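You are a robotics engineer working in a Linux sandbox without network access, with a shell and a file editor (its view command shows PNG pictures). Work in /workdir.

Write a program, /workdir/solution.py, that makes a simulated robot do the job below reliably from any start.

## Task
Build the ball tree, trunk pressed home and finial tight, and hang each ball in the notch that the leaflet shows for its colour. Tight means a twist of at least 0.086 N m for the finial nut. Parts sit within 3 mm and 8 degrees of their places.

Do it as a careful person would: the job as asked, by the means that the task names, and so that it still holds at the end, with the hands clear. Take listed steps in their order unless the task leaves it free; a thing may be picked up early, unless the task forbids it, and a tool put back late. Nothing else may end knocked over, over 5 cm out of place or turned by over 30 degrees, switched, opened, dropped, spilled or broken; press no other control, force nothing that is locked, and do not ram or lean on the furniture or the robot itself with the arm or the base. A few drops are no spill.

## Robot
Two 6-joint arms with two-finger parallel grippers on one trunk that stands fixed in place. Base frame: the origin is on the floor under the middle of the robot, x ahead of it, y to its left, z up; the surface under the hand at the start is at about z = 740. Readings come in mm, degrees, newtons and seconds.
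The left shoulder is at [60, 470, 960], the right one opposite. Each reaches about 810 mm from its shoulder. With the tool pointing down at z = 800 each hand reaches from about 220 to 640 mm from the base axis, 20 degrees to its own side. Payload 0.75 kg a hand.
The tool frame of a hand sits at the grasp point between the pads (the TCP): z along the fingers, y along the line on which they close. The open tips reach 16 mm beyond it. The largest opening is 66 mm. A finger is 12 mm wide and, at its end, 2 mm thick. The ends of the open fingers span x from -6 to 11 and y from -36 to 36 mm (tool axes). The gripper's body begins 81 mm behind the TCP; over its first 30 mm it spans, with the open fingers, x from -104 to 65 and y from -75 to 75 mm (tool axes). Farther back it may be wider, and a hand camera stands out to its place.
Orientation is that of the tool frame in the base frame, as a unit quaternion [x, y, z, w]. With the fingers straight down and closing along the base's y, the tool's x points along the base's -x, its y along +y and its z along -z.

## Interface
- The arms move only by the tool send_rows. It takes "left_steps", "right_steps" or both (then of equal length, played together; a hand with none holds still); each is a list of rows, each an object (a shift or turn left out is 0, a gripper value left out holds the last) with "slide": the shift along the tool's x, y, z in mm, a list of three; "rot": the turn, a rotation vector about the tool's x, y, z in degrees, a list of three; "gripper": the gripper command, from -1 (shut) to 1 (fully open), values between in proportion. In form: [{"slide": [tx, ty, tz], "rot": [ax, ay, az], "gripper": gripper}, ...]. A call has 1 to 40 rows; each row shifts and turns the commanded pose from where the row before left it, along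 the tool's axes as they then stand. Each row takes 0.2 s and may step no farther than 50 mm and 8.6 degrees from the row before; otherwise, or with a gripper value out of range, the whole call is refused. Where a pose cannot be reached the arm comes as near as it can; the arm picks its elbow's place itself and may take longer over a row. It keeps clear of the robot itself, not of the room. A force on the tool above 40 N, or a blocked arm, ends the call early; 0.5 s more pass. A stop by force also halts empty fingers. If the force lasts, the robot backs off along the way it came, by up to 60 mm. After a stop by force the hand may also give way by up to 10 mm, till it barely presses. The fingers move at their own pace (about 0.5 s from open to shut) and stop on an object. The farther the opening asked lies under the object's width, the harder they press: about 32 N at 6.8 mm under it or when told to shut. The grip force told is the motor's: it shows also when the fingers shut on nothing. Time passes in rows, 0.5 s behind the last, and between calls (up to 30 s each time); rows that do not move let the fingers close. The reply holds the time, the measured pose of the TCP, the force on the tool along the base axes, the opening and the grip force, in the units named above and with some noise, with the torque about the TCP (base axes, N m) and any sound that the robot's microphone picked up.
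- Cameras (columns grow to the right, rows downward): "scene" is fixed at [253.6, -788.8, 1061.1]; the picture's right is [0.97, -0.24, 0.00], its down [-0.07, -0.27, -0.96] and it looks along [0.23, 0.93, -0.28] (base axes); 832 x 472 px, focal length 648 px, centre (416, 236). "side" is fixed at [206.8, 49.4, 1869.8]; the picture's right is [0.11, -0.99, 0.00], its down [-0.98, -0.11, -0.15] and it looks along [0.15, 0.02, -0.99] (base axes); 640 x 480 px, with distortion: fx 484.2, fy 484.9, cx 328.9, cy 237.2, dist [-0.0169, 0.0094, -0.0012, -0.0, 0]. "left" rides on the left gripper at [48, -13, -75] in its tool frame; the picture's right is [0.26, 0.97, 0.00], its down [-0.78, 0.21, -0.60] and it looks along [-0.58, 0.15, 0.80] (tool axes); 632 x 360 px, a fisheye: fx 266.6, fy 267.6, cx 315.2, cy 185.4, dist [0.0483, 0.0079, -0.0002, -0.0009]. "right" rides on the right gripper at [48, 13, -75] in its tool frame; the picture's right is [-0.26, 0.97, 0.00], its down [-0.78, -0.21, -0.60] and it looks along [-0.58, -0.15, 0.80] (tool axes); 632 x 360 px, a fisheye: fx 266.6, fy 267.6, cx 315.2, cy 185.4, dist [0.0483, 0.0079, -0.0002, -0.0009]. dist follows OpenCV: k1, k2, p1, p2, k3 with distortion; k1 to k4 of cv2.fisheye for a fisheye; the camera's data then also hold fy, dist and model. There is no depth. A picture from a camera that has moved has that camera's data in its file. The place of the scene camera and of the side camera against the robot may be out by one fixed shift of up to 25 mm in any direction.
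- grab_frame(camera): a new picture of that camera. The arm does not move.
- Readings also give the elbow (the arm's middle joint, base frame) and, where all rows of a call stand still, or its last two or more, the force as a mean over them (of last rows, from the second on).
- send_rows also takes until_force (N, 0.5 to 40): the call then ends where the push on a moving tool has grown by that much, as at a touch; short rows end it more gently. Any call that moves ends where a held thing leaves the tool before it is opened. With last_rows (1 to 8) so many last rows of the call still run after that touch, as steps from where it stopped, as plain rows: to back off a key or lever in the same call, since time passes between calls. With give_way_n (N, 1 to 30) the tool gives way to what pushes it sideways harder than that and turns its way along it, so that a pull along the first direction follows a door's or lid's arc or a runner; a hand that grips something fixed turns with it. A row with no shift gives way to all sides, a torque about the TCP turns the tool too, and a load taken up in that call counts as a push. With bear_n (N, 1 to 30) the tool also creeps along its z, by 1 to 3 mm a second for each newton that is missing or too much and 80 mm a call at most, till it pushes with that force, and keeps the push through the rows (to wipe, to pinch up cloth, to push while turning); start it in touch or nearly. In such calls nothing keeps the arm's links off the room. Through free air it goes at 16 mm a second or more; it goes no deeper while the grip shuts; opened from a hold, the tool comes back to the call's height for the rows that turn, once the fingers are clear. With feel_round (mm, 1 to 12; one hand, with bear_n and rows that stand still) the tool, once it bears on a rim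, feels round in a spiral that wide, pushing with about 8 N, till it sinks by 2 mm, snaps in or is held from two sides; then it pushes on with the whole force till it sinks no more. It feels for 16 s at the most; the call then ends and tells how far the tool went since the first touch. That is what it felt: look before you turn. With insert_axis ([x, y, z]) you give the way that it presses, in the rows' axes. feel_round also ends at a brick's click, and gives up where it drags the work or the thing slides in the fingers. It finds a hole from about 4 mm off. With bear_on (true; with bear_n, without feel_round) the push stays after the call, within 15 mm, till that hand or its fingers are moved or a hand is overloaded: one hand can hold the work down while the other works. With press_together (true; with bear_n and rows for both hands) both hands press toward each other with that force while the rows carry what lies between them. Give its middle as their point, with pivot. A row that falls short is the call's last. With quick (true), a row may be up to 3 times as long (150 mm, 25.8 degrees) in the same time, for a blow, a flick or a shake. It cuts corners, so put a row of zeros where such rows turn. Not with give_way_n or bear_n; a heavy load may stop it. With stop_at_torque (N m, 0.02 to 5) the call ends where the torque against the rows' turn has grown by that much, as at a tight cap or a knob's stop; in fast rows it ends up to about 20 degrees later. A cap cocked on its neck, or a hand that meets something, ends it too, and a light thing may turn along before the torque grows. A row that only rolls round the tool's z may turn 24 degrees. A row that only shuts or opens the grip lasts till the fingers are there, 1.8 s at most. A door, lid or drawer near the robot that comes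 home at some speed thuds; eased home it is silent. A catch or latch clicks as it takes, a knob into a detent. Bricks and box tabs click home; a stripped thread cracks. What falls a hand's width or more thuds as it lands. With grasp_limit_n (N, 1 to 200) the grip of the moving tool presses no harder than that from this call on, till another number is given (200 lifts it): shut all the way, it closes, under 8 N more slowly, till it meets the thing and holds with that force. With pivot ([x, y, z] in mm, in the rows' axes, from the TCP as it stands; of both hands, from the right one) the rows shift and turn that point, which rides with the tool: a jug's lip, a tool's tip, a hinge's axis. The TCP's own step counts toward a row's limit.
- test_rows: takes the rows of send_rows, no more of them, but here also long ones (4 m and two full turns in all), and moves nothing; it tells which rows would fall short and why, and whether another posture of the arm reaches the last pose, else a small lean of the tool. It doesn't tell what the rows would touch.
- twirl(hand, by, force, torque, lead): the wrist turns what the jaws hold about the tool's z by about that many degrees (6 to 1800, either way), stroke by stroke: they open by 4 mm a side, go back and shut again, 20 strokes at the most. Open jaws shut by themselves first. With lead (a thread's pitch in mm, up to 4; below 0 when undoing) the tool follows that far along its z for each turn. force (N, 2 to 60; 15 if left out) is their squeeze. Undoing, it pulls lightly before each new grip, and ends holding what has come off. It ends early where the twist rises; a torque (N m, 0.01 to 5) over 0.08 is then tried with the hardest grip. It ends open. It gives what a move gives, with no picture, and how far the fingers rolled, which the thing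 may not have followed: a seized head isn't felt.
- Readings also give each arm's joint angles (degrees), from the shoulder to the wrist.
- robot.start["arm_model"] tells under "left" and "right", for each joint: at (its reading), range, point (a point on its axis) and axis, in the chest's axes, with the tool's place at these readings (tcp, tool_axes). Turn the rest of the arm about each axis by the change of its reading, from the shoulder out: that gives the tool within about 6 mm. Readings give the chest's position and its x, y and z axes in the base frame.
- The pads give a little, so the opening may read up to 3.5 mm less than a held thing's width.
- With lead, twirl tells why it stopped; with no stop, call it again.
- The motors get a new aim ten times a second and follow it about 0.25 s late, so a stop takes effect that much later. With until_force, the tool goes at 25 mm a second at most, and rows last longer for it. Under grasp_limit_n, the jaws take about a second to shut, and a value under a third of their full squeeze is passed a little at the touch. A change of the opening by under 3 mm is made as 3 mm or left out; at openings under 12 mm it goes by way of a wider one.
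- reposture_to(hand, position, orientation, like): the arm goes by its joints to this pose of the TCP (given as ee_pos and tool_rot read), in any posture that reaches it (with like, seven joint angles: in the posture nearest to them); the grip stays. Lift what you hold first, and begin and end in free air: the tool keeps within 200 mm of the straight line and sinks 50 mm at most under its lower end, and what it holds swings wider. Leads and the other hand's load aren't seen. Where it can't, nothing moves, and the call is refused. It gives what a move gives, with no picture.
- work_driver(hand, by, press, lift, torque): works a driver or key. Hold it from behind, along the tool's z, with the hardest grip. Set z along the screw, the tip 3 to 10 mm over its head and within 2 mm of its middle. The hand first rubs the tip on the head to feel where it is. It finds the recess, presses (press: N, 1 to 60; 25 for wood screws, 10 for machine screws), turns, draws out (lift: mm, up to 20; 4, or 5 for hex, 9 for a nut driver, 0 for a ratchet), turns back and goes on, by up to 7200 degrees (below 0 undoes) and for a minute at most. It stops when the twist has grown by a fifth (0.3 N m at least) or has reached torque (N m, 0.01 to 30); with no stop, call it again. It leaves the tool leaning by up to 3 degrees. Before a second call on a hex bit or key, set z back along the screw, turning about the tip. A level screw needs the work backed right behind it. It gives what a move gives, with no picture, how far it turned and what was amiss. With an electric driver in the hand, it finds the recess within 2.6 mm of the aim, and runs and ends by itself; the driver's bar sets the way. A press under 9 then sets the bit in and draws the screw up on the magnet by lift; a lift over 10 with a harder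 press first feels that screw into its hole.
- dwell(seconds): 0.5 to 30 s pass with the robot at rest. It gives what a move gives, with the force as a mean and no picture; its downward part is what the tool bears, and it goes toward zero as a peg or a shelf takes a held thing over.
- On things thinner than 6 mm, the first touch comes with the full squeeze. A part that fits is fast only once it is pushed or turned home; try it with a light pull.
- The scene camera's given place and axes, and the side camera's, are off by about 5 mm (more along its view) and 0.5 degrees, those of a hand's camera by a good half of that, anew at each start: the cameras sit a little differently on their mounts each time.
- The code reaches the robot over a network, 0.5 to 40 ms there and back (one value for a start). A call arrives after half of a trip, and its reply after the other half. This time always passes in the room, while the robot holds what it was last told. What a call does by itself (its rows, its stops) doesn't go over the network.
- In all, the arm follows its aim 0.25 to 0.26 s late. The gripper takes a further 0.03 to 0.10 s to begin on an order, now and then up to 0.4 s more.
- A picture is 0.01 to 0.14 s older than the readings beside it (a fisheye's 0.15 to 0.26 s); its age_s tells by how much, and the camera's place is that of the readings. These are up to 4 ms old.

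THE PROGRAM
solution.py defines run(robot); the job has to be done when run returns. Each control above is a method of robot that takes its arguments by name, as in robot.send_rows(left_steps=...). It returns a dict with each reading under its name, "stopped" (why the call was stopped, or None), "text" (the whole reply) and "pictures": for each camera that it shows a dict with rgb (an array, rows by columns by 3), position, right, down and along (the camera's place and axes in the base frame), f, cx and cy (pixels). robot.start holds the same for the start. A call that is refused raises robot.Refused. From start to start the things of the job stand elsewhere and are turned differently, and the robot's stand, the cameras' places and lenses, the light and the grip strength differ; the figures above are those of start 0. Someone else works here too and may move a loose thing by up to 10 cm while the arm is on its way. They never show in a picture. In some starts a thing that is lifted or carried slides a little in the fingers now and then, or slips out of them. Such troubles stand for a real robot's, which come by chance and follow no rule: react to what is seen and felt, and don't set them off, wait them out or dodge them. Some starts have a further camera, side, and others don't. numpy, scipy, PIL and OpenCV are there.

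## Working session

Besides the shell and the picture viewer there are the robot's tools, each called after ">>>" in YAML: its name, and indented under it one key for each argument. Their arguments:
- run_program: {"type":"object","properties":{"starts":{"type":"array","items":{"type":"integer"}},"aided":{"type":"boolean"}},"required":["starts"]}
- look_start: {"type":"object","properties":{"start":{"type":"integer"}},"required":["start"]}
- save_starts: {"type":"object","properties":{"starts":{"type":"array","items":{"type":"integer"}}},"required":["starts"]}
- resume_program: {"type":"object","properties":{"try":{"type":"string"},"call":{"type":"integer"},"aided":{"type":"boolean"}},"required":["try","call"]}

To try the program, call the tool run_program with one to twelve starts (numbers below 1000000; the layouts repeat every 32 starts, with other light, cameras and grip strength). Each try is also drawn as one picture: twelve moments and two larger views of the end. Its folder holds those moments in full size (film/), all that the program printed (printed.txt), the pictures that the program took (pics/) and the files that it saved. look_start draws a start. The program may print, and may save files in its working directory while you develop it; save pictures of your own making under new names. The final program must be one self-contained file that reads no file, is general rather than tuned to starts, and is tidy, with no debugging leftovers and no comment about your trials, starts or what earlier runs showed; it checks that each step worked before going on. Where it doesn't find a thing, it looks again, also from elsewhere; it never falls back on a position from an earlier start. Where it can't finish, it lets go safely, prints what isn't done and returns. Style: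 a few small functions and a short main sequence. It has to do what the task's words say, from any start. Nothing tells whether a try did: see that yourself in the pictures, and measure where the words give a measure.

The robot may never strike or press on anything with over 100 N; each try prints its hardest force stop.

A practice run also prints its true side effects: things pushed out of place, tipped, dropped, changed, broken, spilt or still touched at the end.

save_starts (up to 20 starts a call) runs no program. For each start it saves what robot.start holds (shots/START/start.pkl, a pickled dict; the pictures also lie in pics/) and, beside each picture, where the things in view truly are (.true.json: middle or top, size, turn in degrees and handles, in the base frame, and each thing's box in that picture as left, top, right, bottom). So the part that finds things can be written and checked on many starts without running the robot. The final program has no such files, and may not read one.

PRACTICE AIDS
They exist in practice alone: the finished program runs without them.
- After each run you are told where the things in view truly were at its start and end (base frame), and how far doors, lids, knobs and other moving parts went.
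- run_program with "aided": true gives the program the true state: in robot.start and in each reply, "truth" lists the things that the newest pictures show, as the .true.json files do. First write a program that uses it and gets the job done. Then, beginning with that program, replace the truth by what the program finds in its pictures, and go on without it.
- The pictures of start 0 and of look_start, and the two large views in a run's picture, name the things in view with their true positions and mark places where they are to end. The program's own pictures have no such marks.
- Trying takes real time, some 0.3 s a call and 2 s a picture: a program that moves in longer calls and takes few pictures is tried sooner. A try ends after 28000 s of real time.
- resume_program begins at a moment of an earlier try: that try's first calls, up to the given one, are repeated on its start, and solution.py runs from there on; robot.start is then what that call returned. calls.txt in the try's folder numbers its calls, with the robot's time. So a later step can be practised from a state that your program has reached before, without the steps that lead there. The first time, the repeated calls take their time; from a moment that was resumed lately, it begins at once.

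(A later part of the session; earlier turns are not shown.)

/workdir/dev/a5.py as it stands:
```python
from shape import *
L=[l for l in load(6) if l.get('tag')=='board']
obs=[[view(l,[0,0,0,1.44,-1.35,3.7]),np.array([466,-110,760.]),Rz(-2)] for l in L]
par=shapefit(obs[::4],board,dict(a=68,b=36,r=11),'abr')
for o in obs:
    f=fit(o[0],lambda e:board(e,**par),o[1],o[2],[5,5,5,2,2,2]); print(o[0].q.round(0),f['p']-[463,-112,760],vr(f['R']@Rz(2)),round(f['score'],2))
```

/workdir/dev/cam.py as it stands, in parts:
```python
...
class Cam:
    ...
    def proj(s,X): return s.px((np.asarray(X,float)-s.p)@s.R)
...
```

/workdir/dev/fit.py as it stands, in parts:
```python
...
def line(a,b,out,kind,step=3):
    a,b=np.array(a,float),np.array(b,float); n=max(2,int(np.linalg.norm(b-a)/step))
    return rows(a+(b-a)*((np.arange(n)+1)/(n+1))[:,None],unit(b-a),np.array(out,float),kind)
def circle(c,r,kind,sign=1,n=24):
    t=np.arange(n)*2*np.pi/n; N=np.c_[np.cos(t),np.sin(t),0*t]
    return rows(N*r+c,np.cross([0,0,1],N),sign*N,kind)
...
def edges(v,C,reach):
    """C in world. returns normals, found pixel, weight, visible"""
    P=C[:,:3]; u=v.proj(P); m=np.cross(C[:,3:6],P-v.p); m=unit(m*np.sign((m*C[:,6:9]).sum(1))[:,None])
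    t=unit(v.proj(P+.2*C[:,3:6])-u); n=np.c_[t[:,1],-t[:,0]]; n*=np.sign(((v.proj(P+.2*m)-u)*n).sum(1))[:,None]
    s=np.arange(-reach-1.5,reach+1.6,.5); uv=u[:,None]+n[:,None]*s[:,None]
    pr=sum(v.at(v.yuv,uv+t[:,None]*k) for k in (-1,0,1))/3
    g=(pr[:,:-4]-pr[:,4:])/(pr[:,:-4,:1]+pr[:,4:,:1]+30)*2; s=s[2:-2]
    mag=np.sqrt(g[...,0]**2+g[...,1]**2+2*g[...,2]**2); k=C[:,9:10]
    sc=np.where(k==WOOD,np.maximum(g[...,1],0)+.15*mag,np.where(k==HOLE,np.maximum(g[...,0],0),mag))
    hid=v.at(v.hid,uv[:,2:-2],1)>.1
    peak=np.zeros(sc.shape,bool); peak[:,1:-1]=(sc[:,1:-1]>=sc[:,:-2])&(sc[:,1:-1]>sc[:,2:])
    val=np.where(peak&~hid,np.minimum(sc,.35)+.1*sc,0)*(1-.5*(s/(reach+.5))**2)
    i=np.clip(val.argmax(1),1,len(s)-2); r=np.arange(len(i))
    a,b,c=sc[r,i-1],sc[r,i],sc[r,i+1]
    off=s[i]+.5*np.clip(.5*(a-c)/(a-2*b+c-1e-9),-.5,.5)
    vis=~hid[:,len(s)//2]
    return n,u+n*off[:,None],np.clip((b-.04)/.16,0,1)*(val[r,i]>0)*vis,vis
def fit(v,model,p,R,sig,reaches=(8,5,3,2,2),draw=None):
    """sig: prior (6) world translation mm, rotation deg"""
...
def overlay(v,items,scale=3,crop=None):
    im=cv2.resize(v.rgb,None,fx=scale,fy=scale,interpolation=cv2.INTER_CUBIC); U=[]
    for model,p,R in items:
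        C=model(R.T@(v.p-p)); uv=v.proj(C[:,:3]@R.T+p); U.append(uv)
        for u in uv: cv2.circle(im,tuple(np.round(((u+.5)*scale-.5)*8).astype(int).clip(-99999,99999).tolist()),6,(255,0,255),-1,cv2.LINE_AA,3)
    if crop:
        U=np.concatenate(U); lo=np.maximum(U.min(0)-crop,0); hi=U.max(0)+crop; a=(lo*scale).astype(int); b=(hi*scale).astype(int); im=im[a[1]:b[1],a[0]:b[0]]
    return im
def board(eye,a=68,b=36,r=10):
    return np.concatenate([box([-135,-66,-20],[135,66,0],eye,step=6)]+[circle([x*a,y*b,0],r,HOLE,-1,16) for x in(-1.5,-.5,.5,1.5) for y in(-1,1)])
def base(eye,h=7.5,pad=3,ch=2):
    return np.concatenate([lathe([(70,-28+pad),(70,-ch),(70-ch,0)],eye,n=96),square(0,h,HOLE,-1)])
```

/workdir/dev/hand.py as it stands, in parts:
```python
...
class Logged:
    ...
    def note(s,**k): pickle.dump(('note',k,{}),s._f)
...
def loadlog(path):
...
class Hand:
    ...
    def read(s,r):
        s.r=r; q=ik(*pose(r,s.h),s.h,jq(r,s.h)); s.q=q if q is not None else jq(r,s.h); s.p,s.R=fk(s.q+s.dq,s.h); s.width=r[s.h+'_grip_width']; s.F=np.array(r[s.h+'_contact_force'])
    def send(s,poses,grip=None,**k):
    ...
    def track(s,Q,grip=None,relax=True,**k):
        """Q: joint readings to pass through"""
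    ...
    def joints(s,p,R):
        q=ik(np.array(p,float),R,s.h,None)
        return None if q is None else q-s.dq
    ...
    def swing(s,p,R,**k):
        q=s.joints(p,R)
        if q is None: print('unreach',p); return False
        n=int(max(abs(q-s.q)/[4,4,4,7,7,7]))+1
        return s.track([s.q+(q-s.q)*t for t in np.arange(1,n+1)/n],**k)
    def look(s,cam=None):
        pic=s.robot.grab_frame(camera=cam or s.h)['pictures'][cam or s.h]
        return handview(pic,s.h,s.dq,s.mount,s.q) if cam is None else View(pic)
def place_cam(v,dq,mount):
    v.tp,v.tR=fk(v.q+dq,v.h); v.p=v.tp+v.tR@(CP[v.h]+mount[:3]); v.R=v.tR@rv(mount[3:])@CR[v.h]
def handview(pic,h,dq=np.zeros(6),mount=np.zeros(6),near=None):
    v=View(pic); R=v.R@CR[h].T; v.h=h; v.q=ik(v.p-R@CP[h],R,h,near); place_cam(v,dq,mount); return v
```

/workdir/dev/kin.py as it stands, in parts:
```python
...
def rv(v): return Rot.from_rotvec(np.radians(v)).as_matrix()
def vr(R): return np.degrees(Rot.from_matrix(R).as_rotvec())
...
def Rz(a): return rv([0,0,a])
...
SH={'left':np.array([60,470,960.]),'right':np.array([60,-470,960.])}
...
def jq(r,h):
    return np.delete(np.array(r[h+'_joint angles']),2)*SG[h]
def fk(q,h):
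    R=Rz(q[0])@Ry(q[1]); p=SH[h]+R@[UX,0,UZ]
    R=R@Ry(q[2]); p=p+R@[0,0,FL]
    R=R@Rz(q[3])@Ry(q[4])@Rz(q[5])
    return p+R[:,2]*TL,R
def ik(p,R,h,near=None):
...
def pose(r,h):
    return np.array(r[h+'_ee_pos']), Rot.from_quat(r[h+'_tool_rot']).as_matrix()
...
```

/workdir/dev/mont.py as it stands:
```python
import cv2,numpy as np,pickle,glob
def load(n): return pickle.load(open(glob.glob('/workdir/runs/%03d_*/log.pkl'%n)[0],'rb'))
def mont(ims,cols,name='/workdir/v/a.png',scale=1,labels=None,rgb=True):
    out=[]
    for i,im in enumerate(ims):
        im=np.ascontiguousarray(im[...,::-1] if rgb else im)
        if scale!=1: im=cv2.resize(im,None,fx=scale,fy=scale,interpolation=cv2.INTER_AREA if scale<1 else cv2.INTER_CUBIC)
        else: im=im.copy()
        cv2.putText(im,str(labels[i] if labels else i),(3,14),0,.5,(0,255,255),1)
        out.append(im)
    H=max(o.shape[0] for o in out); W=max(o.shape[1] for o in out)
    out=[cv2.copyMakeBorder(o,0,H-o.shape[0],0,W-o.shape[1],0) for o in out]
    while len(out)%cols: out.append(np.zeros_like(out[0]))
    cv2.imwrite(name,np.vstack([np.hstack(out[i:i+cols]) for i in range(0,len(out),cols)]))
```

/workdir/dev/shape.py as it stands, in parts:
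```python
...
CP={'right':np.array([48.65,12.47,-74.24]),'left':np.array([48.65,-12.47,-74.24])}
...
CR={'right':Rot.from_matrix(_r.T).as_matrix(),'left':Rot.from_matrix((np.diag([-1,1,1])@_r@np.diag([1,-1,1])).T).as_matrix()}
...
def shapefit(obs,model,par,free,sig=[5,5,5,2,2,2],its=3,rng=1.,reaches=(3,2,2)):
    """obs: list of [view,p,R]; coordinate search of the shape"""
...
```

```bash
cd /workdir/dev; cat > a6.py <<'E'
from hand import *; from mont import mont
from scipy.optimize import least_squares
np.set_printoptions(suppress=True,precision=2,linewidth=200)
from shape import shapefit
def obs(run,h):
    L=loadlog(f'/workdir/runs/{run}/log.pk'); T={t['name']:t for t in L[0][2]['truth']}; out=[]; way=np.zeros(6); q0=jq(L[0][2],h); hi=q0.copy()
    for n,k,r in L:
        if n=='send_rows' and h+'_steps' in k:
            q=ik(*pose(r,h),h,jq(r,h)); hi=np.clip(hi,q-.15,q+.15); way=(q-hi)/.15
        if n=='grab_frame' and k['camera']==h:
            v=handview(r['pictures'][h],h,near=q); v.way=way; out.append(v)
    t=T['tree base' if h=='left' else 'ball board']
    return out,(base if h=='left' else board),np.array(t['centre'])+[0,0,t['size'][2]/2],Rz(t['yaw']+(90 if h=='right' else 0))
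def grav(q):
    R1=Rz(q[0]); R2=R1@Ry(q[1]); e=R2@[UX,0,UZ]; R3=R2@Ry(q[2]); w=e+R3@[0,0,FL]; R4=R3@Rz(q[3]); R5=R4@Ry(q[4]); R6=R5@Rz(q[5])
    ms=[(0.8,e/2,1),(0.7,(e+w)/2,2),(.9,w+R6@[-10,0,80],5)]
    ax=[(np.zeros(3),R1[:,2]),(np.zeros(3),R1[:,1]),(e,R1[:,1]),(w,R3[:,2]),(w,R4[:,1]),(w,R5[:,2])]
    return np.array([sum(np.cross(c-o,[0,0,-9.81*m])@a for m,c,k in ms if k>=j)/1000 for j,(o,a) in enumerate(ax)])
if __name__=='__main__':
  for run in ['007_start0','007_start1','007_start2','007_start4']:
    for h in SH:
        V,model,p0,R0=obs(run,h); x=np.zeros(36)
        for v in V: v.g=grav(v.q)
        def cam(v,x): place_cam(v,x[:6]+x[18:24]*v.way+x[24:30]*v.g+x[30:36]*np.tanh(v.g/.1),x[6:12])
        for it,mode in enumerate([0,0,0,1,2,3]):
            p,R=p0+x[12:15],Rz(x[17])@R0; O=[]
            for v in V:
                cam(v,x); f=fit(v,model,p,R,[9,9,5,3,3,3] if it==0 else [3,3,3,1,1,1],(24,16,10,6,3,2) if it==0 else (6,3,2,2))
                if f['score']>.7: O.append((v,f))
            def res(x):
                out=[]
                for v,f in O:
                    cam(v,x); m=f['w']>.3; e=((v.proj(f['P'][m]@(Rz(x[17])@R0).T+p0+x[12:15])-f['u'][m])*f['n'][m]).sum(1); out.append(e/np.sqrt(len(e))*3)
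                res.e=np.array([np.linalg.norm(o)/3 for o in out])
                return np.concatenate(out+[x[:6]/3,x[6:9]/3,x[9:12]/.3,x[12:15]/.4,x[15:18]/.4,x[18:24]/(.2 if mode>0 else 1e-3),x[24:30]/(.3 if mode>1 else 1e-3),x[30:]/(.3 if mode>2 else 1e-3)])
            x=least_squares(res,x,x_scale='jac').x; res(x)
            if it>=2: print(run,h,mode,len(O),len(V),'rms %.2f'%np.sqrt(np.mean(res.e**2)),*([x[:6],x[6:12]] if mode==0 else [x[12+6*mode:18+6*mode]]))
E
python3 a6.py
```

```text
007_start0 left 0 23 23 rms 0.67 [-1.91 -0.67  0.98  4.14 -2.27 -1.3 ] [ 3.46  1.52 -2.79 -0.13 -0.52 -0.03]
007_start0 left 1 23 23 rms 0.62 [ 0.01  0.01 -0.01  0.03  0.04 -0.11]
007_start0 left 2 23 23 rms 0.62 [ 0.   -0.   -0.05  0.01  0.03 -0.  ]
007_start0 left 3 23 23 rms 0.61 [ 0.   -0.01  0.01 -0.03 -0.08  0.01]
007_start0 right 0 13 13 rms 0.79 [-0.17 -0.08  0.23  1.62 -1.22  3.16] [ 0.92  0.72  0.13 -0.11 -0.21  0.03]
007_start0 right 1 13 13 rms 0.63 [ 0.05 -0.02 -0.07  0.1  -0.06  0.06]
007_start0 right 2 13 13 rms 0.57 [ 0.    0.09  0.07 -0.06  0.16  0.01]
007_start0 right 3 13 13 rms 0.56 [ 0.   -0.01 -0.   -0.04 -0.1   0.09]
007_start1 left 0 23 23 rms 0.90 [-0.18 -1.07  1.19  1.66  0.61 -1.84] [-5.08 -0.09  6.81  0.01  0.25 -0.01]
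007_start1 left 1 23 23 rms 0.84 [0.02 0.04 0.03 0.02 0.1  0.06]
007_start1 left 2 23 23 rms 0.74 [-0.   -0.15  0.19 -0.3   0.11 -0.02]
007_start1 left 3 23 23 rms 0.69 [-0.    0.01  0.   -0.01  0.37 -0.18]
007_start1 right 0 13 13 rms 1.02 [ 1.95  0.04  0.06 -4.48 -1.15 -1.21] [ 2.88 -2.43 -6.27  0.06 -0.12  0.01]
007_start1 right 1 13 13 rms 0.92 [-0.07 -0.04  0.02  0.07 -0.05 -0.1 ]
007_start1 right 2 13 13 rms 0.91 [-0.   -0.03  0.05 -0.08  0.25  0.01]
007_start1 right 3 13 13 rms 0.89 [-0.   -0.    0.    0.01  0.19  0.12]
007_start2 left 0 23 23 rms 0.74 [-0.6  -0.02  0.16  1.71 -0.33 -3.47] [-5.68  0.39  6.49 -0.01 -0.31 -0.03]
007_start2 left 1 23 23 rms 0.65 [-0.02  0.04  0.01 -0.02  0.05 -0.2 ]
007_start2 left 2 23 23 rms 0.62 [ 0.   -0.1  -0.03 -0.16 -0.32 -0.01]
007_start2 left 3 23 23 rms 0.62 [-0.    0.01  0.   -0.17 -0.11 -0.05]
007_start2 right 0 13 13 rms 0.61 [ 1.68  0.39 -0.09 -3.7  -1.39 -1.3 ] [ 2.27 -2.31  4.29  0.   -0.23  0.01]
007_start2 right 1 13 13 rms 0.57 [ 0.01 -0.02 -0.03  0.02 -0.02 -0.12]
007_start2 right 2 13 13 rms 0.54 [-0.    0.04  0.07 -0.23  0.18  0.  ]
007_start2 right 3 13 13 rms 0.50 [ 0.   -0.    0.   -0.01  0.2   0.05]
007_start4 left 0 23 23 rms 0.72 [-1.96 -1.1   1.57  4.32 -2.5  -0.84] [ 0.29 -0.13 -0.21 -0.42 -0.2  -0.01]
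007_start4 left 1 23 23 rms 0.71 [-0.02  0.01 -0.01 -0.02 -0.03  0.04]
007_start4 left 2 23 23 rms 0.67 [ 0.    0.    0.24  0.19 -0.09 -0.02]
007_start4 left 3 23 23 rms 0.67 [-0.   -0.01  0.01  0.08  0.01 -0.17]
007_start4 right 0 12 12 rms 0.97 [-1.19 -0.71  0.73  4.52 -1.7   0.71] [ 5.84  1.85 -4.97 -0.02 -0.22  0.  ]
007_start4 right 1 12 12 rms 0.76 [-0.07 -0.05  0.11  0.07  0.06 -0.04]
007_start4 right 2 12 12 rms 0.51 [-0.    0.15  0.    0.2  -0.1   0.01]
007_start4 right 3 12 12 rms 0.48 [-0.   -0.03  0.02  0.16 -0.1  -0.02]
```

```bash
cd /workdir/dev; cat > a7.py <<'E'
from a6 import *
V,model,p0,R0=obs('007_start0','left'); O=[]
for v in V[:13:2]:
    place_cam(v,np.array([-1.91,-0.67,0.98,4.14,-2.27,-1.3]),np.array([3.46,1.52,-2.79,-0.13,-0.52,-0.03])); O.append([v,p0,R0])
par=shapefit(O,base,dict(h=7.5,pad=3,ch=2),['h','pad','ch'],rng=2,its=4,sig=[2,2,2,.5,.5,.5])
mont([overlay(o[0],[(lambda e:base(e,**par),o[1],o[2])],3,8) for o in O[1:3]+O[4:5]],3)
E
python3 a7.py
```

```text
{'h': 6.5, 'pad': 6.125, 'ch': 2.875} 0.859
```

View /workdir/v/a.png

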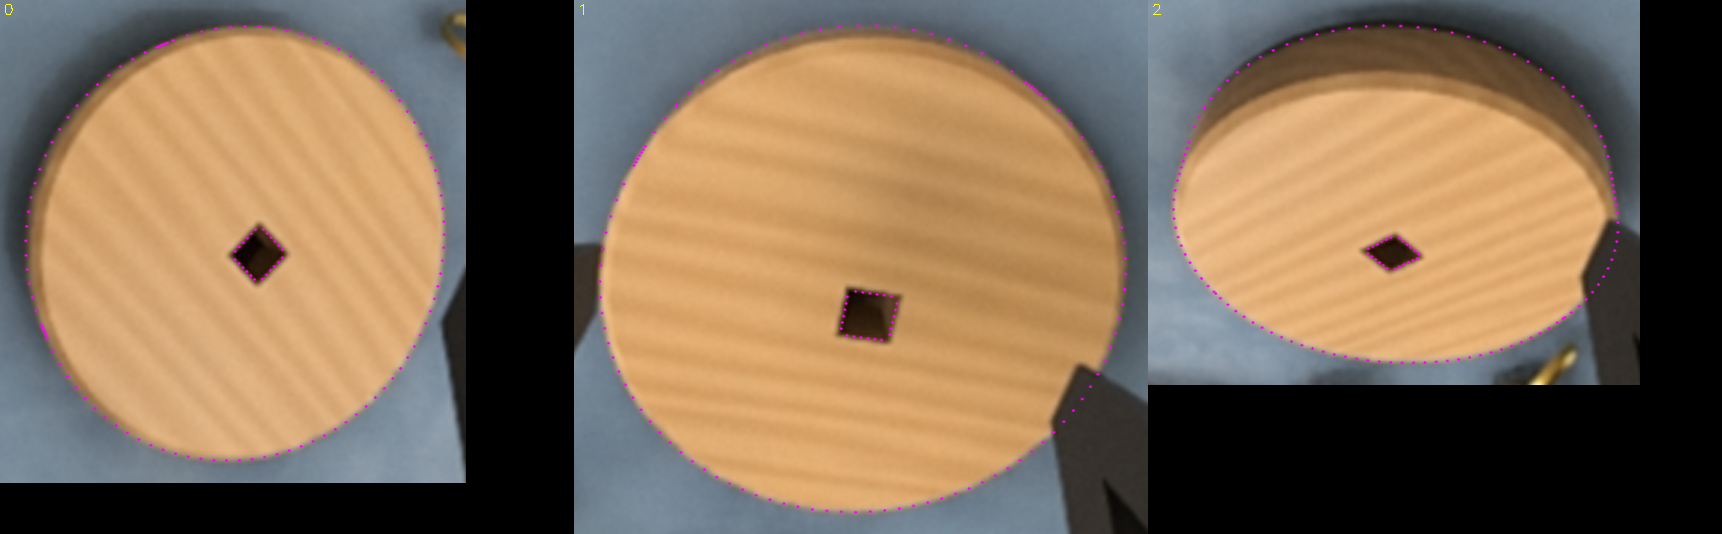

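```bash
cd /workdir/dev; python3 - <<'E'
s=open('fit.py').read()
s=s.replace("g=(pr[:,:-4]-pr[:,4:])/(pr[:,:-4,:1]+pr[:,4:,:1]+30)*2; s=s[2:-2]","g=(pr[:,:-4]-pr[:,4:])/(pr[:,:,:1].mean(1,keepdims=True)+15); s=s[2:-2]")
open('fit.py','w').write(s)
E
sed -i 's/dict(h=7.5,pad=3,ch=2)/dict(h=7.2,pad=4,ch=3)/' a7.py; python3 a7.py; python3 a5.py | head -1
cat > a8.py <<'E'
from a6 import *
import fit as F
base2=lambda e:base(e,7.2,4,3)
for run in ['007_start0','007_start1','007_start2','007_start4']:
    for h in SH:
        V,model,p0,R0=obs(run,h); x=np.zeros(36); model=base2 if h=='left' else model
        if h=='left': V=V[:13]
        def cam(v,x):
            p,R=fk(v.q+x[:6],h); R=rv(x[18:21])@R@rv(x[21:24]); p=p+x[24:27]; v.p=p+R@(CP[h]+x[6:9]); v.R=R@rv(x[9:12])@CR[h]
        for it,mode in enumerate([0,0,0,1,2,3]):
            p,R=p0+x[12:15],Rz(x[17])@R0
            if it<3:
              O=[]
              for v in V:
                cam(v,x); f=fit(v,model,p,R,[9,9,5,3,3,3] if it==0 else [3,3,3,1,1,1],(24,16,10,6,3,2) if it==0 else (6,3,2,2))
                if f['score']>.7: O.append((v,f))
            def res(x):
                out=[]
                for v,f in O:
                    cam(v,x); m=f['w']>.3; e=((v.proj(f['P'][m]@(Rz(x[17])@R0).T+p0+x[12:15])-f['u'][m])*f['n'][m]).sum(1); out.append(e/np.sqrt(len(e))*3)
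                res.e=np.array([np.linalg.norm(o)/3 for o in out])
                return np.concatenate(out+[x[:6]/(3 if mode in (0,1) else .3),x[6:9]/3,x[9:12]/.3,x[12:15]/.4,x[15:18]/.4,x[18:24]/(4 if mode in (1,2) else 1e-3),x[24:27]/(5 if mode in (1,2) else 1e-3),x[27:]])
            if mode==3: continue
            x=least_squares(res,x,x_scale='jac').x; res(x)
            if it>=2: print(run,h,mode,'rms %.2f'%np.sqrt(np.mean(res.e**2)),x[:6],x[6:12],*([x[18:27]] if mode else []))
E
python3 a8.py
```

```text
{'h': 7.075, 'pad': 5.75, 'ch': 2.875} 0.884
{'a': 68.0, 'b': 36.0, 'r': 10.625} 0.836
007_start0 left 0 rms 0.53 [-1.91 -0.12  0.39  4.16 -1.88 -1.54] [ 2.36  1.38 -4.52 -0.1  -0.3  -0.03]
007_start0 left 1 rms 0.49 [-1.62  0.28 -0.02  3.51 -1.72 -1.05] [ 2.38  1.32 -4.47 -0.03 -0.01 -0.03] [ 0.72 -0.74 -1.79  0.   -0.52 -1.86 -1.7   0.29  1.22]
007_start0 left 2 rms 0.71 [-0.24  0.11 -0.59  1.29 -1.1  -0.03] [ 3.06  2.18 -4.49 -0.04 -0.   -0.06] [ 3.23 -3.08 -7.38  0.28 -0.72 -5.71 -7.71 -3.75 -3.49]
007_start0 right 0 rms 0.79 [-0.18  0.09  0.04  1.63 -1.13  3.1 ] [ 1.27  0.44 -0.78 -0.17 -0.22  0.03]
007_start0 right 1 rms 0.64 [-0.26  0.4  -0.58  1.37 -1.07  1.04] [-0.1   0.25 -0.2  -0.   -0.    0.01] [ 0.25  0.07 -0.6  -0.33 -0.05  1.86 -5.08 -2.01 -0.06]
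007_start0 right 2 rms 0.69 [ 0.02  0.07 -0.57  0.56 -0.83  0.01] [ 0.1   0.33 -0.49 -0.   -0.    0.01] [ 1.19  0.91 -2.46 -0.19 -0.07  1.65 -4.25 -2.29 -3.11]
007_start1 left 0 rms 0.98 [-0.19 -0.67  0.75  1.68  0.88 -1.48] [-5.22  0.7   5.83  0.11  0.32 -0.01]
007_start1 left 1 rms 0.68 [-0.22 -0.08  0.84  1.5   1.47 -0.37] [-3.44  1.46  1.12 -0.01 -0.03 -0.01] [ 0.22 -0.75 -0.16  0.31  0.39 -0.66  6.73 -3.96  1.39]
007_start1 left 2 rms 0.72 [ 0.01  0.14  0.89  0.57  1.16 -0.01] [-4.03  1.76  2.06 -0.02 -0.03 -0.02] [ 1.47 -1.3  -2.26  0.59  0.47 -2.56  6.09 -3.43  4.7 ]
007_start1 right 0 rms 1.02 [ 1.95  0.17 -0.08 -4.5  -1.08 -1.19] [ 3.07 -2.38 -7.08  0.05 -0.12  0.01]
007_start1 right 1 rms 0.96 [ 2.07  0.3  -0.1  -5.3  -1.01 -0.95] [ 2.82 -2.61 -7.99  0.05 -0.03  0.02] [ 0.97  0.56 -2.14  0.02  0.02 -1.69 -1.21  0.95 -0.15]
007_start1 right 2 rms 1.26 [ 0.25  0.23 -0.28 -2.37 -0.87  0.01] [ 2.77 -3.54 -7.62  0.06 -0.03  0.04] [-2.   -2.68  4.96 -0.52 -0.01  1.55 -9.06  6.47 -0.87]
007_start2 left 0 rms 0.70 [-0.67  0.34 -0.11  1.75 -0.21 -3.1 ] [-6.69 -0.05  6.04 -0.22 -0.11 -0.02]
007_start2 left 1 rms 0.57 [-0.94 -0.49  0.91  2.06 -0.64 -0.73] [-5.85  0.33  6.73  0.01 -0.02  0.  ] [-0.08  0.29  1.48 -0.36 -0.38 -1.3   3.87 -2.39 -0.43]
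007_start2 left 2 rms 0.68 [-0.11  0.07  0.21  0.93 -0.2  -0.03] [-6.31  0.2   5.81  0.01 -0.03 -0.01] [ 1.31 -0.77 -1.74 -0.02 -0.31 -4.61  0.34 -4.4  -1.03]
007_start2 right 0 rms 0.66 [ 1.69  0.47 -0.15 -3.74 -1.39 -1.24] [ 2.43 -2.4   3.49 -0.03 -0.22  0.01]
007_start2 right 1 rms 0.59 [ 1.28  1.02 -0.33 -4.08 -1.33 -0.7 ] [ 1.81 -2.78  2.02  0.03  0.04  0.02] [ 0.79 -0.07 -0.84 -0.15 -0.07 -1.24 -4.88  2.31  2.45]
007_start2 right 2 rms 0.86 [ 0.1   0.5  -0.33 -1.94 -1.14  0.01] [ 1.56 -3.81  2.87  0.04  0.04  0.04] [ -1.17  -2.58   4.21  -0.67  -0.08   1.13 -10.07   4.91  -1.01]
007_start4 left 0 rms 0.52 [-1.98 -0.49  1.02  4.36 -2.21 -0.56] [-0.09  0.51 -2.22 -0.34 -0.09 -0.01]
007_start4 left 1 rms 0.42 [-2.01 -0.15  0.56  4.69 -2.04 -0.17] [-1.49  0.18 -2.4  -0.01 -0.04  0.  ] [-0.52 -0.3   0.77 -0.5   0.28 -0.3  -3.5   0.54 -0.16]
007_start4 left 2 rms 0.81 [-0.25  0.16 -0.53  1.76 -1.1  -0.03] [-1.84  0.66 -3.07 -0.02 -0.05 -0.03] [ 3.67 -2.18 -7.01  0.04  0.36 -5.3  -9.3  -5.73 -3.98]
007_start4 right 0 rms 0.98 [-1.19 -0.61  0.62  4.51 -1.65  0.71] [ 5.86  1.6  -5.92 -0.07 -0.17  0.01]
007_start4 right 1 rms 0.76 [-0.77 -0.66  0.32  3.5  -1.98 -0.29] [ 4.43  1.66 -2.3  -0.02  0.04 -0.01] [ 0.74  1.31 -2.47 -0.01 -0.09 -0.52 -3.06 -5.7   1.18]
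007_start4 right 2 rms 0.90 [ 0.04 -0.27 -0.54  0.99 -0.98 -0.03] [ 5.71  2.09 -4.87 -0.01  0.03 -0.03] [ 3.31  4.36 -8.32  0.46 -0.22 -5.14 -0.78 -5.51 -1.61]
```

```bash
cd /workdir/dev; sed -i 's/def base(eye,h=7.5,pad=3,ch=2)/def base(eye,h=7.2,pad=5,ch=3)/; s/b=36,r=10)/b=36,r=10.8)/' fit.py; cat > a9.py <<'E'
from a6 import *
DQ={'007_start0':[-1.91,-0.12,0.39,4.16,-1.88,-1.54,2.36,1.38,-4.52,-0.1,-0.3,0],'007_start2':[-0.67,0.34,-0.11,1.75,-0.21,-3.1,-6.69,-0.05,6.04,-.22,-.11,0]}
for run in DQ:
    V,model,p0,R0=obs(run,'left'); x=np.array(DQ[run]); 
    for a,v in zip(V[11:],V[12:]):
        place_cam(v,x[:6],x[6:]); f=fit(v,model,p0,R0,[3,3,3,.2,.2,1],(6,3,2,2)); print(v.q-a.q,(f['p']-p0)@Rz(v.q[0]),vr(f['R']@R0.T)[2].round(2))
# command response
import matplotlib
E
python3 a9.py 2>&1 | grep -v -e Traceback -e File -e import -e Module
cat > a10.py <<'E'
from hand import *
np.set_printoptions(suppress=True,precision=2,linewidth=200)
W=np.full((600,1500,3),255,np.uint8)
for ri,run in enumerate(['007_start0','007_start1','007_start2','007_start4']):
    L=loadlog(f'/workdir/runs/{run}/log.pk'); h='left'; p,R=pose(L[0][2],h); q=jq(L[0][2],h); prev=None
    for n,k,r in L:
        if n=='send_rows' and h+'_steps' in k:
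            C=[]
            for row in k[h+'_steps']:
                p=p+R@row['slide']; R=R@rv(row['rot']); C.append(ik(p,R,h,q))
            q1=ik(*pose(r,h),h,jq(r,h))
            if len(C)==4 and prev is not None:
                x=C[0]-prev; y=q1-q   # command step from relaxed command, motion
                for j in range(6): cv2.circle(W,(int(250+500*(j%3)+x[j]*150),int(150+300*(j//3)-y[j]*150)),3,[(255,0,0),(0,160,0),(0,0,255),(0,0,0)][ri],-1)
            prev=C[-1]; q=q1
for j in range(6):
    cx,cy=250+500*(j%3),150+300*(j//3); cv2.line(W,(cx-240,cy),(cx+240,cy),0); cv2.line(W,(cx,cy-140),(cx,cy+140),0); cv2.line(W,(cx-140,cy+140),(cx+140,cy-140),(200,200,200))
    for t in(-1,-.5,.5,1): cv2.line(W,(int(cx+t*150),cy-5),(int(cx+t*150),cy+5),0)
cv2.imwrite('../v/a.png',W)
E
python3 a10.py
```

```text
[ -0.34 -13.03  22.37   0.42 -19.21  -0.22] [-0.77  0.04 -0.31] -0.24
[ 0.03 -0.03 -0.46  0.01  0.56  0.02] [0.45 0.16 0.03] -0.21
[-0.09  0.46  0.    0.11 -0.59 -0.02] [0.12 0.86 0.36] -0.19
[ 0.5  -0.35  0.06 -0.21  0.25  0.19] [ 0.    0.51 -0.19] -0.27
[-0.5  -0.04  0.48  0.13 -0.64 -0.19] [-0.25 -0.62 -0.35] -0.29
[-0.57 -0.13  0.49  0.05 -0.16 -0.57] [-0.29  1.32  0.19] -0.16
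[ 0.02 -0.12  0.08 -0.27  0.44 -0.03] [ 0.49 -0.16  0.13] -0.2
[ 0.47 -0.26  0.12  0.07 -0.46  0.42] [-1.43 -1.5  -0.78] -0.17
[-0.21  0.52 -0.54  0.27  0.23 -0.36] [ 0.62 -0.31  0.12] -0.15
[ 0.25  0.01 -0.03 -0.03 -0.48  0.41] [0.11 0.12 0.19] -0.18
[-0.21  0.07 -0.05 -0.25  0.59 -0.15] [0.43 0.78 0.34] -0.15
[ -0.29 -10.7   16.59   0.43 -14.96  -1.13] [0.48 0.07 0.38] 0.03
[ 0.02  0.01 -0.13 -0.01 -0.08  0.03] [-0.23  0.15  0.42] 0.07
[-0.04  0.01 -0.05  0.02  0.39 -0.02] [-0.78 -0.02  0.32] 0.0
[ 0.33  0.27 -0.1  -0.24 -0.33  0.44] [-0.43 -0.11  0.24] -0.02
[-0.61 -0.43  0.01  0.49  0.17 -0.52] [ 0.3  -0.23  0.27] 0.14
[ 0.02 -0.1   0.68 -0.49 -0.34 -0.33] [-1.12 -0.2  -0.16] -0.02
[-0.18 -0.24  0.38  0.09 -0.44  0.02] [-1.85 -0.99 -0.32] 0.02
[0.34 0.43 0.04 0.16 0.09 0.22] [ 1.37 -0.29  0.71] 0.28
[-0.41 -0.01 -0.09  0.02  0.37 -0.34] [-0.49 -0.28  0.08] -0.0
[ 0.47  0.56 -0.55 -0.2  -0.4   0.62] [-0.24 -0.05  0.22] 0.02
[-0.12 -0.64  0.04  0.22 -0.06 -0.24] [ 0.57 -0.23 -0.44] 0.15
```

View /workdir/v/a.png

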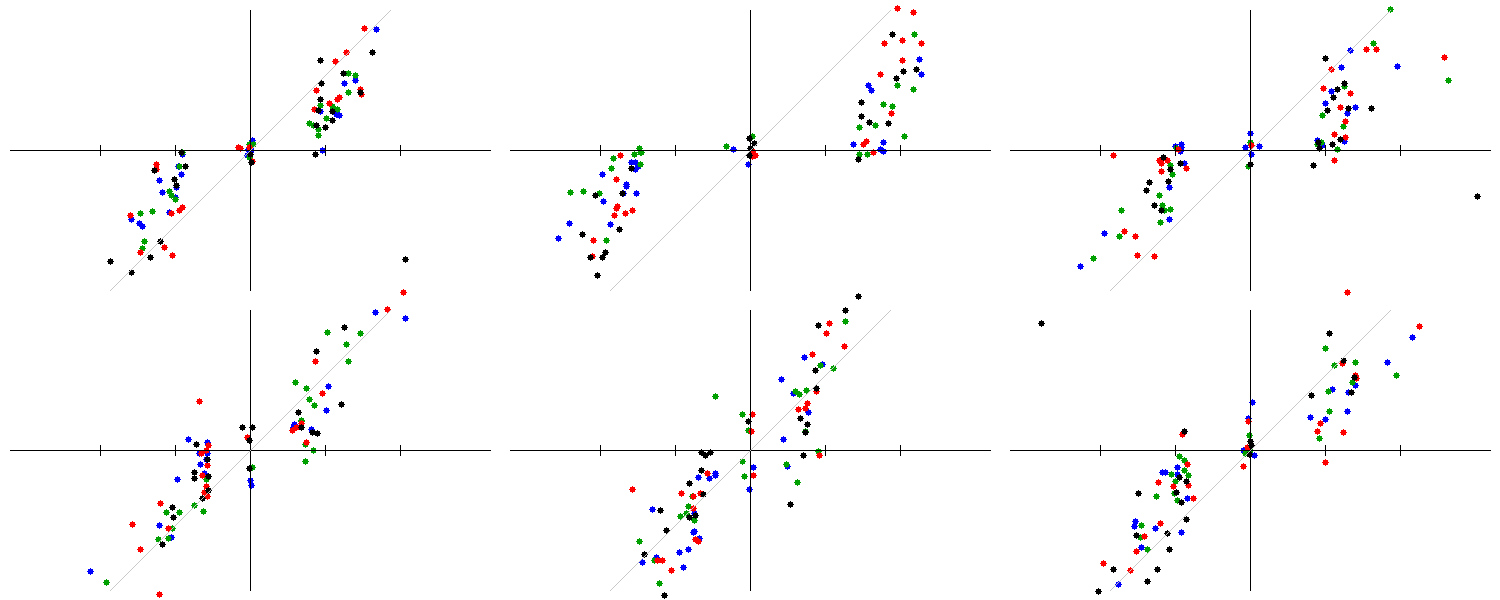

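```bash
cd /workdir/dev; cat > ../solution.py <<'E'
import sys; sys.path.insert(0,'/workdir/dev')
from hand import *
def run(robot):
    robot=Logged(robot); T={}
    for t in robot.start['truth']: T.setdefault(t['name'],[]).append(np.array(t['centre']))
    H={h:Hand(robot,h) for h in SH}; h='left'; x=H[h]
    H['right'].swing([300,-450,1050],ori(0))
    b=T['tree base'][0]; az=np.degrees(np.arctan2(*(b-SH[h])[1::-1]))
    R=ori(az,0,0); p=aim(h,b,R,200); x.swing(p,R); x.track([x.joints(p,R)]); rng=np.random.default_rng(0)
    q0=ik(*x.cmd,h)
    for i in range(24):
        q=q0+rng.uniform(-1,1,6)*[.9,1.3,.9,.7,.7,.7]; a=ik(*x.cmd,h); n=1 if i<12 else 5
        x.send([fk(a+(q-a)*t/n,h) for t in range(1,n+1)]); robot.note(qc=q); x.look()
        x.read(robot.dwell(seconds=1)); x.look()
        if i%4==0: x.read(robot.dwell(seconds=5)); x.look()
E
```

```text
(no output)
```

>>> run_program:
  starts: [2]
  aided: true

```text
start 2: the program ran to its end; ended at 108 s after 111 calls; force stops 0; side effects: none; picture: runs/008_start2/film.png
truly, at the start (base frame, mm): tree base middle [431.0, 263.0, 754.0], turned -10.0 degrees; notched arm middle [520.0, 436.0, 747.0], turned 7.0 degrees; green bead middle [250.0, 588.0, 756.0], turned -156.0 degrees; red ball middle [282.0, 164.0, 782.0], turned -109.0 degrees; red ball middle [464.0, -162.0, 782.0], turned -14.0 degrees; cream ball middle [252.0, -175.0, 782.0], turned -15.0 degrees; cream ball middle [384.0, -163.0, 782.0], turned -167.0 degrees; notched arm middle [466.0, 499.0, 747.0], turned 2.0 degrees; green bead middle [285.0, 657.0, 756.0], turned 91.0 degrees; blue ball middle [505.0, 120.0, 756.0], turned -90.0 degrees; blue ball middle [570.0, 153.0, 782.0], turned -47.0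 degrees; yellow ball middle [586.0, 321.0, 782.0], turned -27.0 degrees; yellow ball middle [562.0, 35.0, 782.0], turned 90.0 degrees; tree trunk middle [431.0, 608.0, 856.0], turned -116.0 degrees; finial nut middle [226.0, 248.0, 753.0], turned -95.0 degrees; ball board middle [371.0, -14.0, 750.0], turned -90.0 degrees
truly, at the end (base frame, mm): tree base middle [431.0, 263.0, 754.0], turned -10.0 degrees; notched arm middle [520.0, 436.0, 747.0], turned 7.0 degrees; green bead middle [250.0, 588.0, 756.0], turned -156.0 degrees; red ball middle [282.0, 164.0, 782.0], turned -109.0 degrees; red ball middle [464.0, -162.0, 782.0], turned -14.0 degrees; cream ball middle [252.0, -175.0, 782.0], turned -15.0 degrees; cream ball middle [384.0, -163.0, 782.0], turned -167.0 degrees; notched arm middle [466.0, 499.0, 747.0], turned 2.0 degrees; green bead middle [285.0, 657.0, 756.0], turned 91.0 degrees; blue ball middle [505.0, 120.0, 756.0], turned -90.0 degrees; blue ball middle [570.0, 153.0, 782.0], turned -47.0 degrees; yellow ball middle [586.0, 321.0, 782.0], turned -27.0 degrees; yellow ball middle [562.0, 35.0, 782.0], turned 90.0 degrees; tree trunk middle [431.0, 608.0, 856.0], turned -116.0 degrees; finial nut middle [226.0, 248.0, 753.0], turned -95.0 degrees; ball board middle [371.0, -14.0, 750.0], turned -90.0 degrees
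```

```bash
cd /workdir/dev; cat > a11.py <<'E'
from a6 import *
x=np.array([-0.67,0.34,-0.11,1.75,-0.21,-3.1,-6.69,-0.05,6.04,-.22,-.11,0])
L=loadlog(8); h='left'; p0=np.array([431,263,768.]); R0=Rz(-10); s=''; qp=None
for n,k,r in L:
    if n=='note': qc=k['qc']; print(s); s=None
    if n=='grab_frame':
        v=handview(r['pictures'][h],h,x[:6],x[6:]); f=fit(v,base,p0,R0,[3,3,3,.2,.2,1],(6,3,2,2)); e=(f['p']-p0)@Rz(v.q[0])
        if s is None: s='%s %s %s'%(np.array2string(v.q-(qp if qp is not None else v.q),precision=1),qc-v.q,e[:2]); e0=e; q0=v.q
        else: s+=' | %s %.2f'%((e-e0)[:2],abs(v.q-q0).max())
        qp=v.q
E
python3 a11.py | tr -s ' '
```

```text
[0. 0. 0. 0. 0. 0.] [ 0.18 -0.46 -0.32 -0.23 -0.3 0.36] [ 1.13 -1.18] | [-1.18 0.87] 0.11 | [-1.21 1.22] 0.28
[-0.1 0.3 0.1 1.2 -0. -1.1] [ 0.12 0.49 0.79 -0.08 -0.28 0.05] [-1.23 1.5 ] | [ 1.4 -1.74] 0.05
[-0. -0.7 0.5 -0.9 -0. 0.1] [ 0.57 -0.68 0.58 -0.3 -0.18 0.76] [-0.07 -1.94] | [0.09 1.8 ] 0.24
[-0.4 -0. -0.1 -0.1 -0.4 0.2] [-0.04 0.37 -0.52 -0.21 -0.29 0.58] [ 1.74 -3.25] | [-2. 2.92] 0.06
[ 0. 0. 0.8 1.2 -0.2 0. ] [ 0.55 0.23 0.49 -0.2 -0.1 0.57] [-1.1 0.31] | [ 1.44 -0.63] 0.05 | [ 1.28 -0.45] 0.08
[ 0.1 0. -0.9 -0.2 -0.2 -0. ] [ 0.54 0.19 -0.23 -0.31 -0.17 0.07] [ 2.56 -0.53] | [-2.51 0.06] 0.07
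[ 0. 1.1 0.3 -0.5 0.3 -0.1] [ 0.14 0.36 0.93 -0.21 -0.36 0.18] [-4.38 -1.2 ] | [4.42 0.83] 0.16
[ 0. -0.2 -0. 0.7 -0.6 0. ] [ 0.35 -0.89 -0.19 -0.19 -0.24 0.63] [3. 1.22] | [-2.69 -1.55] 0.10
[-0.5 -0. 0.1 -0.9 0.8 -0.1] [-0.04 0.42 0.47 -0.28 0. -0.12] [-1.6 -4.64] | [1.78 4.35] 0.05 | [1.62 4.39] 0.19
[ 0. -0.6 0. 0.4 -0.7 0. ] [ 0.42 -0.76 -0.35 0.18 -0.21 -0.09] [3.09 0.24] | [-3.04 -0.6 ] 0.21
[ 0.1 -0. -0.5 -0. 0.1 0.6] [ 0.42 -0.57 -0.42 -0.26 0.03 0.31] [2.59 0.15] | [-2.54 -0.28] 0.08
[-0. 0.6 0. -0.4 1. 0.2] [ 0.08 0.8 0.15 -0.47 -0.5 0.48] [-4.84 -0.53] | [4.78 0.04] 0.06
[ 0.2 0.1 -0. 0.1 -0.2 0.2] [ 0.29 0.66 0.41 -0.13 -0.38 0.34] [-0.12 0.15] | [ 0.04 -0.43] 0.03 | [ 0.44 -0.38] 0.20
[ 0.8 -0.1 0.3 -0. -0.2 0.2] [ 0.29 -0.78 0.62 -0.05 -0.27 -0.16] [-0.4 0.61] | [ 0.28 -0.54] 0.06
[-0.3 0. 0. 0.5 -0.5 -0.1] [-0.4 -0.04 0.44 0.06 -0.37 -0.13] [ 0.44 -0.49] | [-0.4 0.15] 0.02
[ 0.3 0.1 -0.4 0.1 0.8 0. ] [ 0.18 0.49 -0.41 -0.18 0.06 0.2 ] [0.38 1.58] | [-0.06 -1.8 ] 0.06
[-1. 0.1 0.7 -0.1 -0.6 -0.6] [-0.26 0.34 0.53 -0.11 -0.08 -0.25] [-0.15 -1.46] | [0.31 1.12] 0.04 | [0.36 1.33] 0.15
[ 0.8 0. -0.7 -0.4 0.3 0.6] [ 0.12 0.1 -0.07 -0.15 -0.43 0.15] [0.7 0.09] | [-0.4 -0.29] 0.06
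[-0.8 0. 0. -0.8 0.1 -0.7] [-0.42 -0.42 0.59 -0.06 -0.09 -0.42] [-0.44 -1.42] | [0.52 1.25] 0.14
[ 0.8 -0. 0.3 0. 0.2 -0. ] [ 0.09 -0.95 0.7 -0.03 -0.02 -0.32] [-0.55 0.94] | [ 0.81 -1.15] 0.04
[-0.1 -0.1 0.1 0.4 -0.5 0.1] [-0.54 -1.07 0.66 0.23 -0.34 -0.17] [ 0.39 -0.31] | [-0.25 0. ] 0.27 | [-0.21 -0.04] 0.29
[ 0.2 -0.3 -1. 0.2 0.7 0.2] [ 0.45 -1.14 0.08 -0.44 -0.29 0.14] [1.54 0.29] | [-1.49 -0.36] 0.11
[ 0.1 -0. 0.1 -0. -0.1 0.1] [ 0.2 -0.15 0.36 -0.26 0.12 0.19] [-0.22 0.42] | [ 0.25 -0.58] 0.02
```

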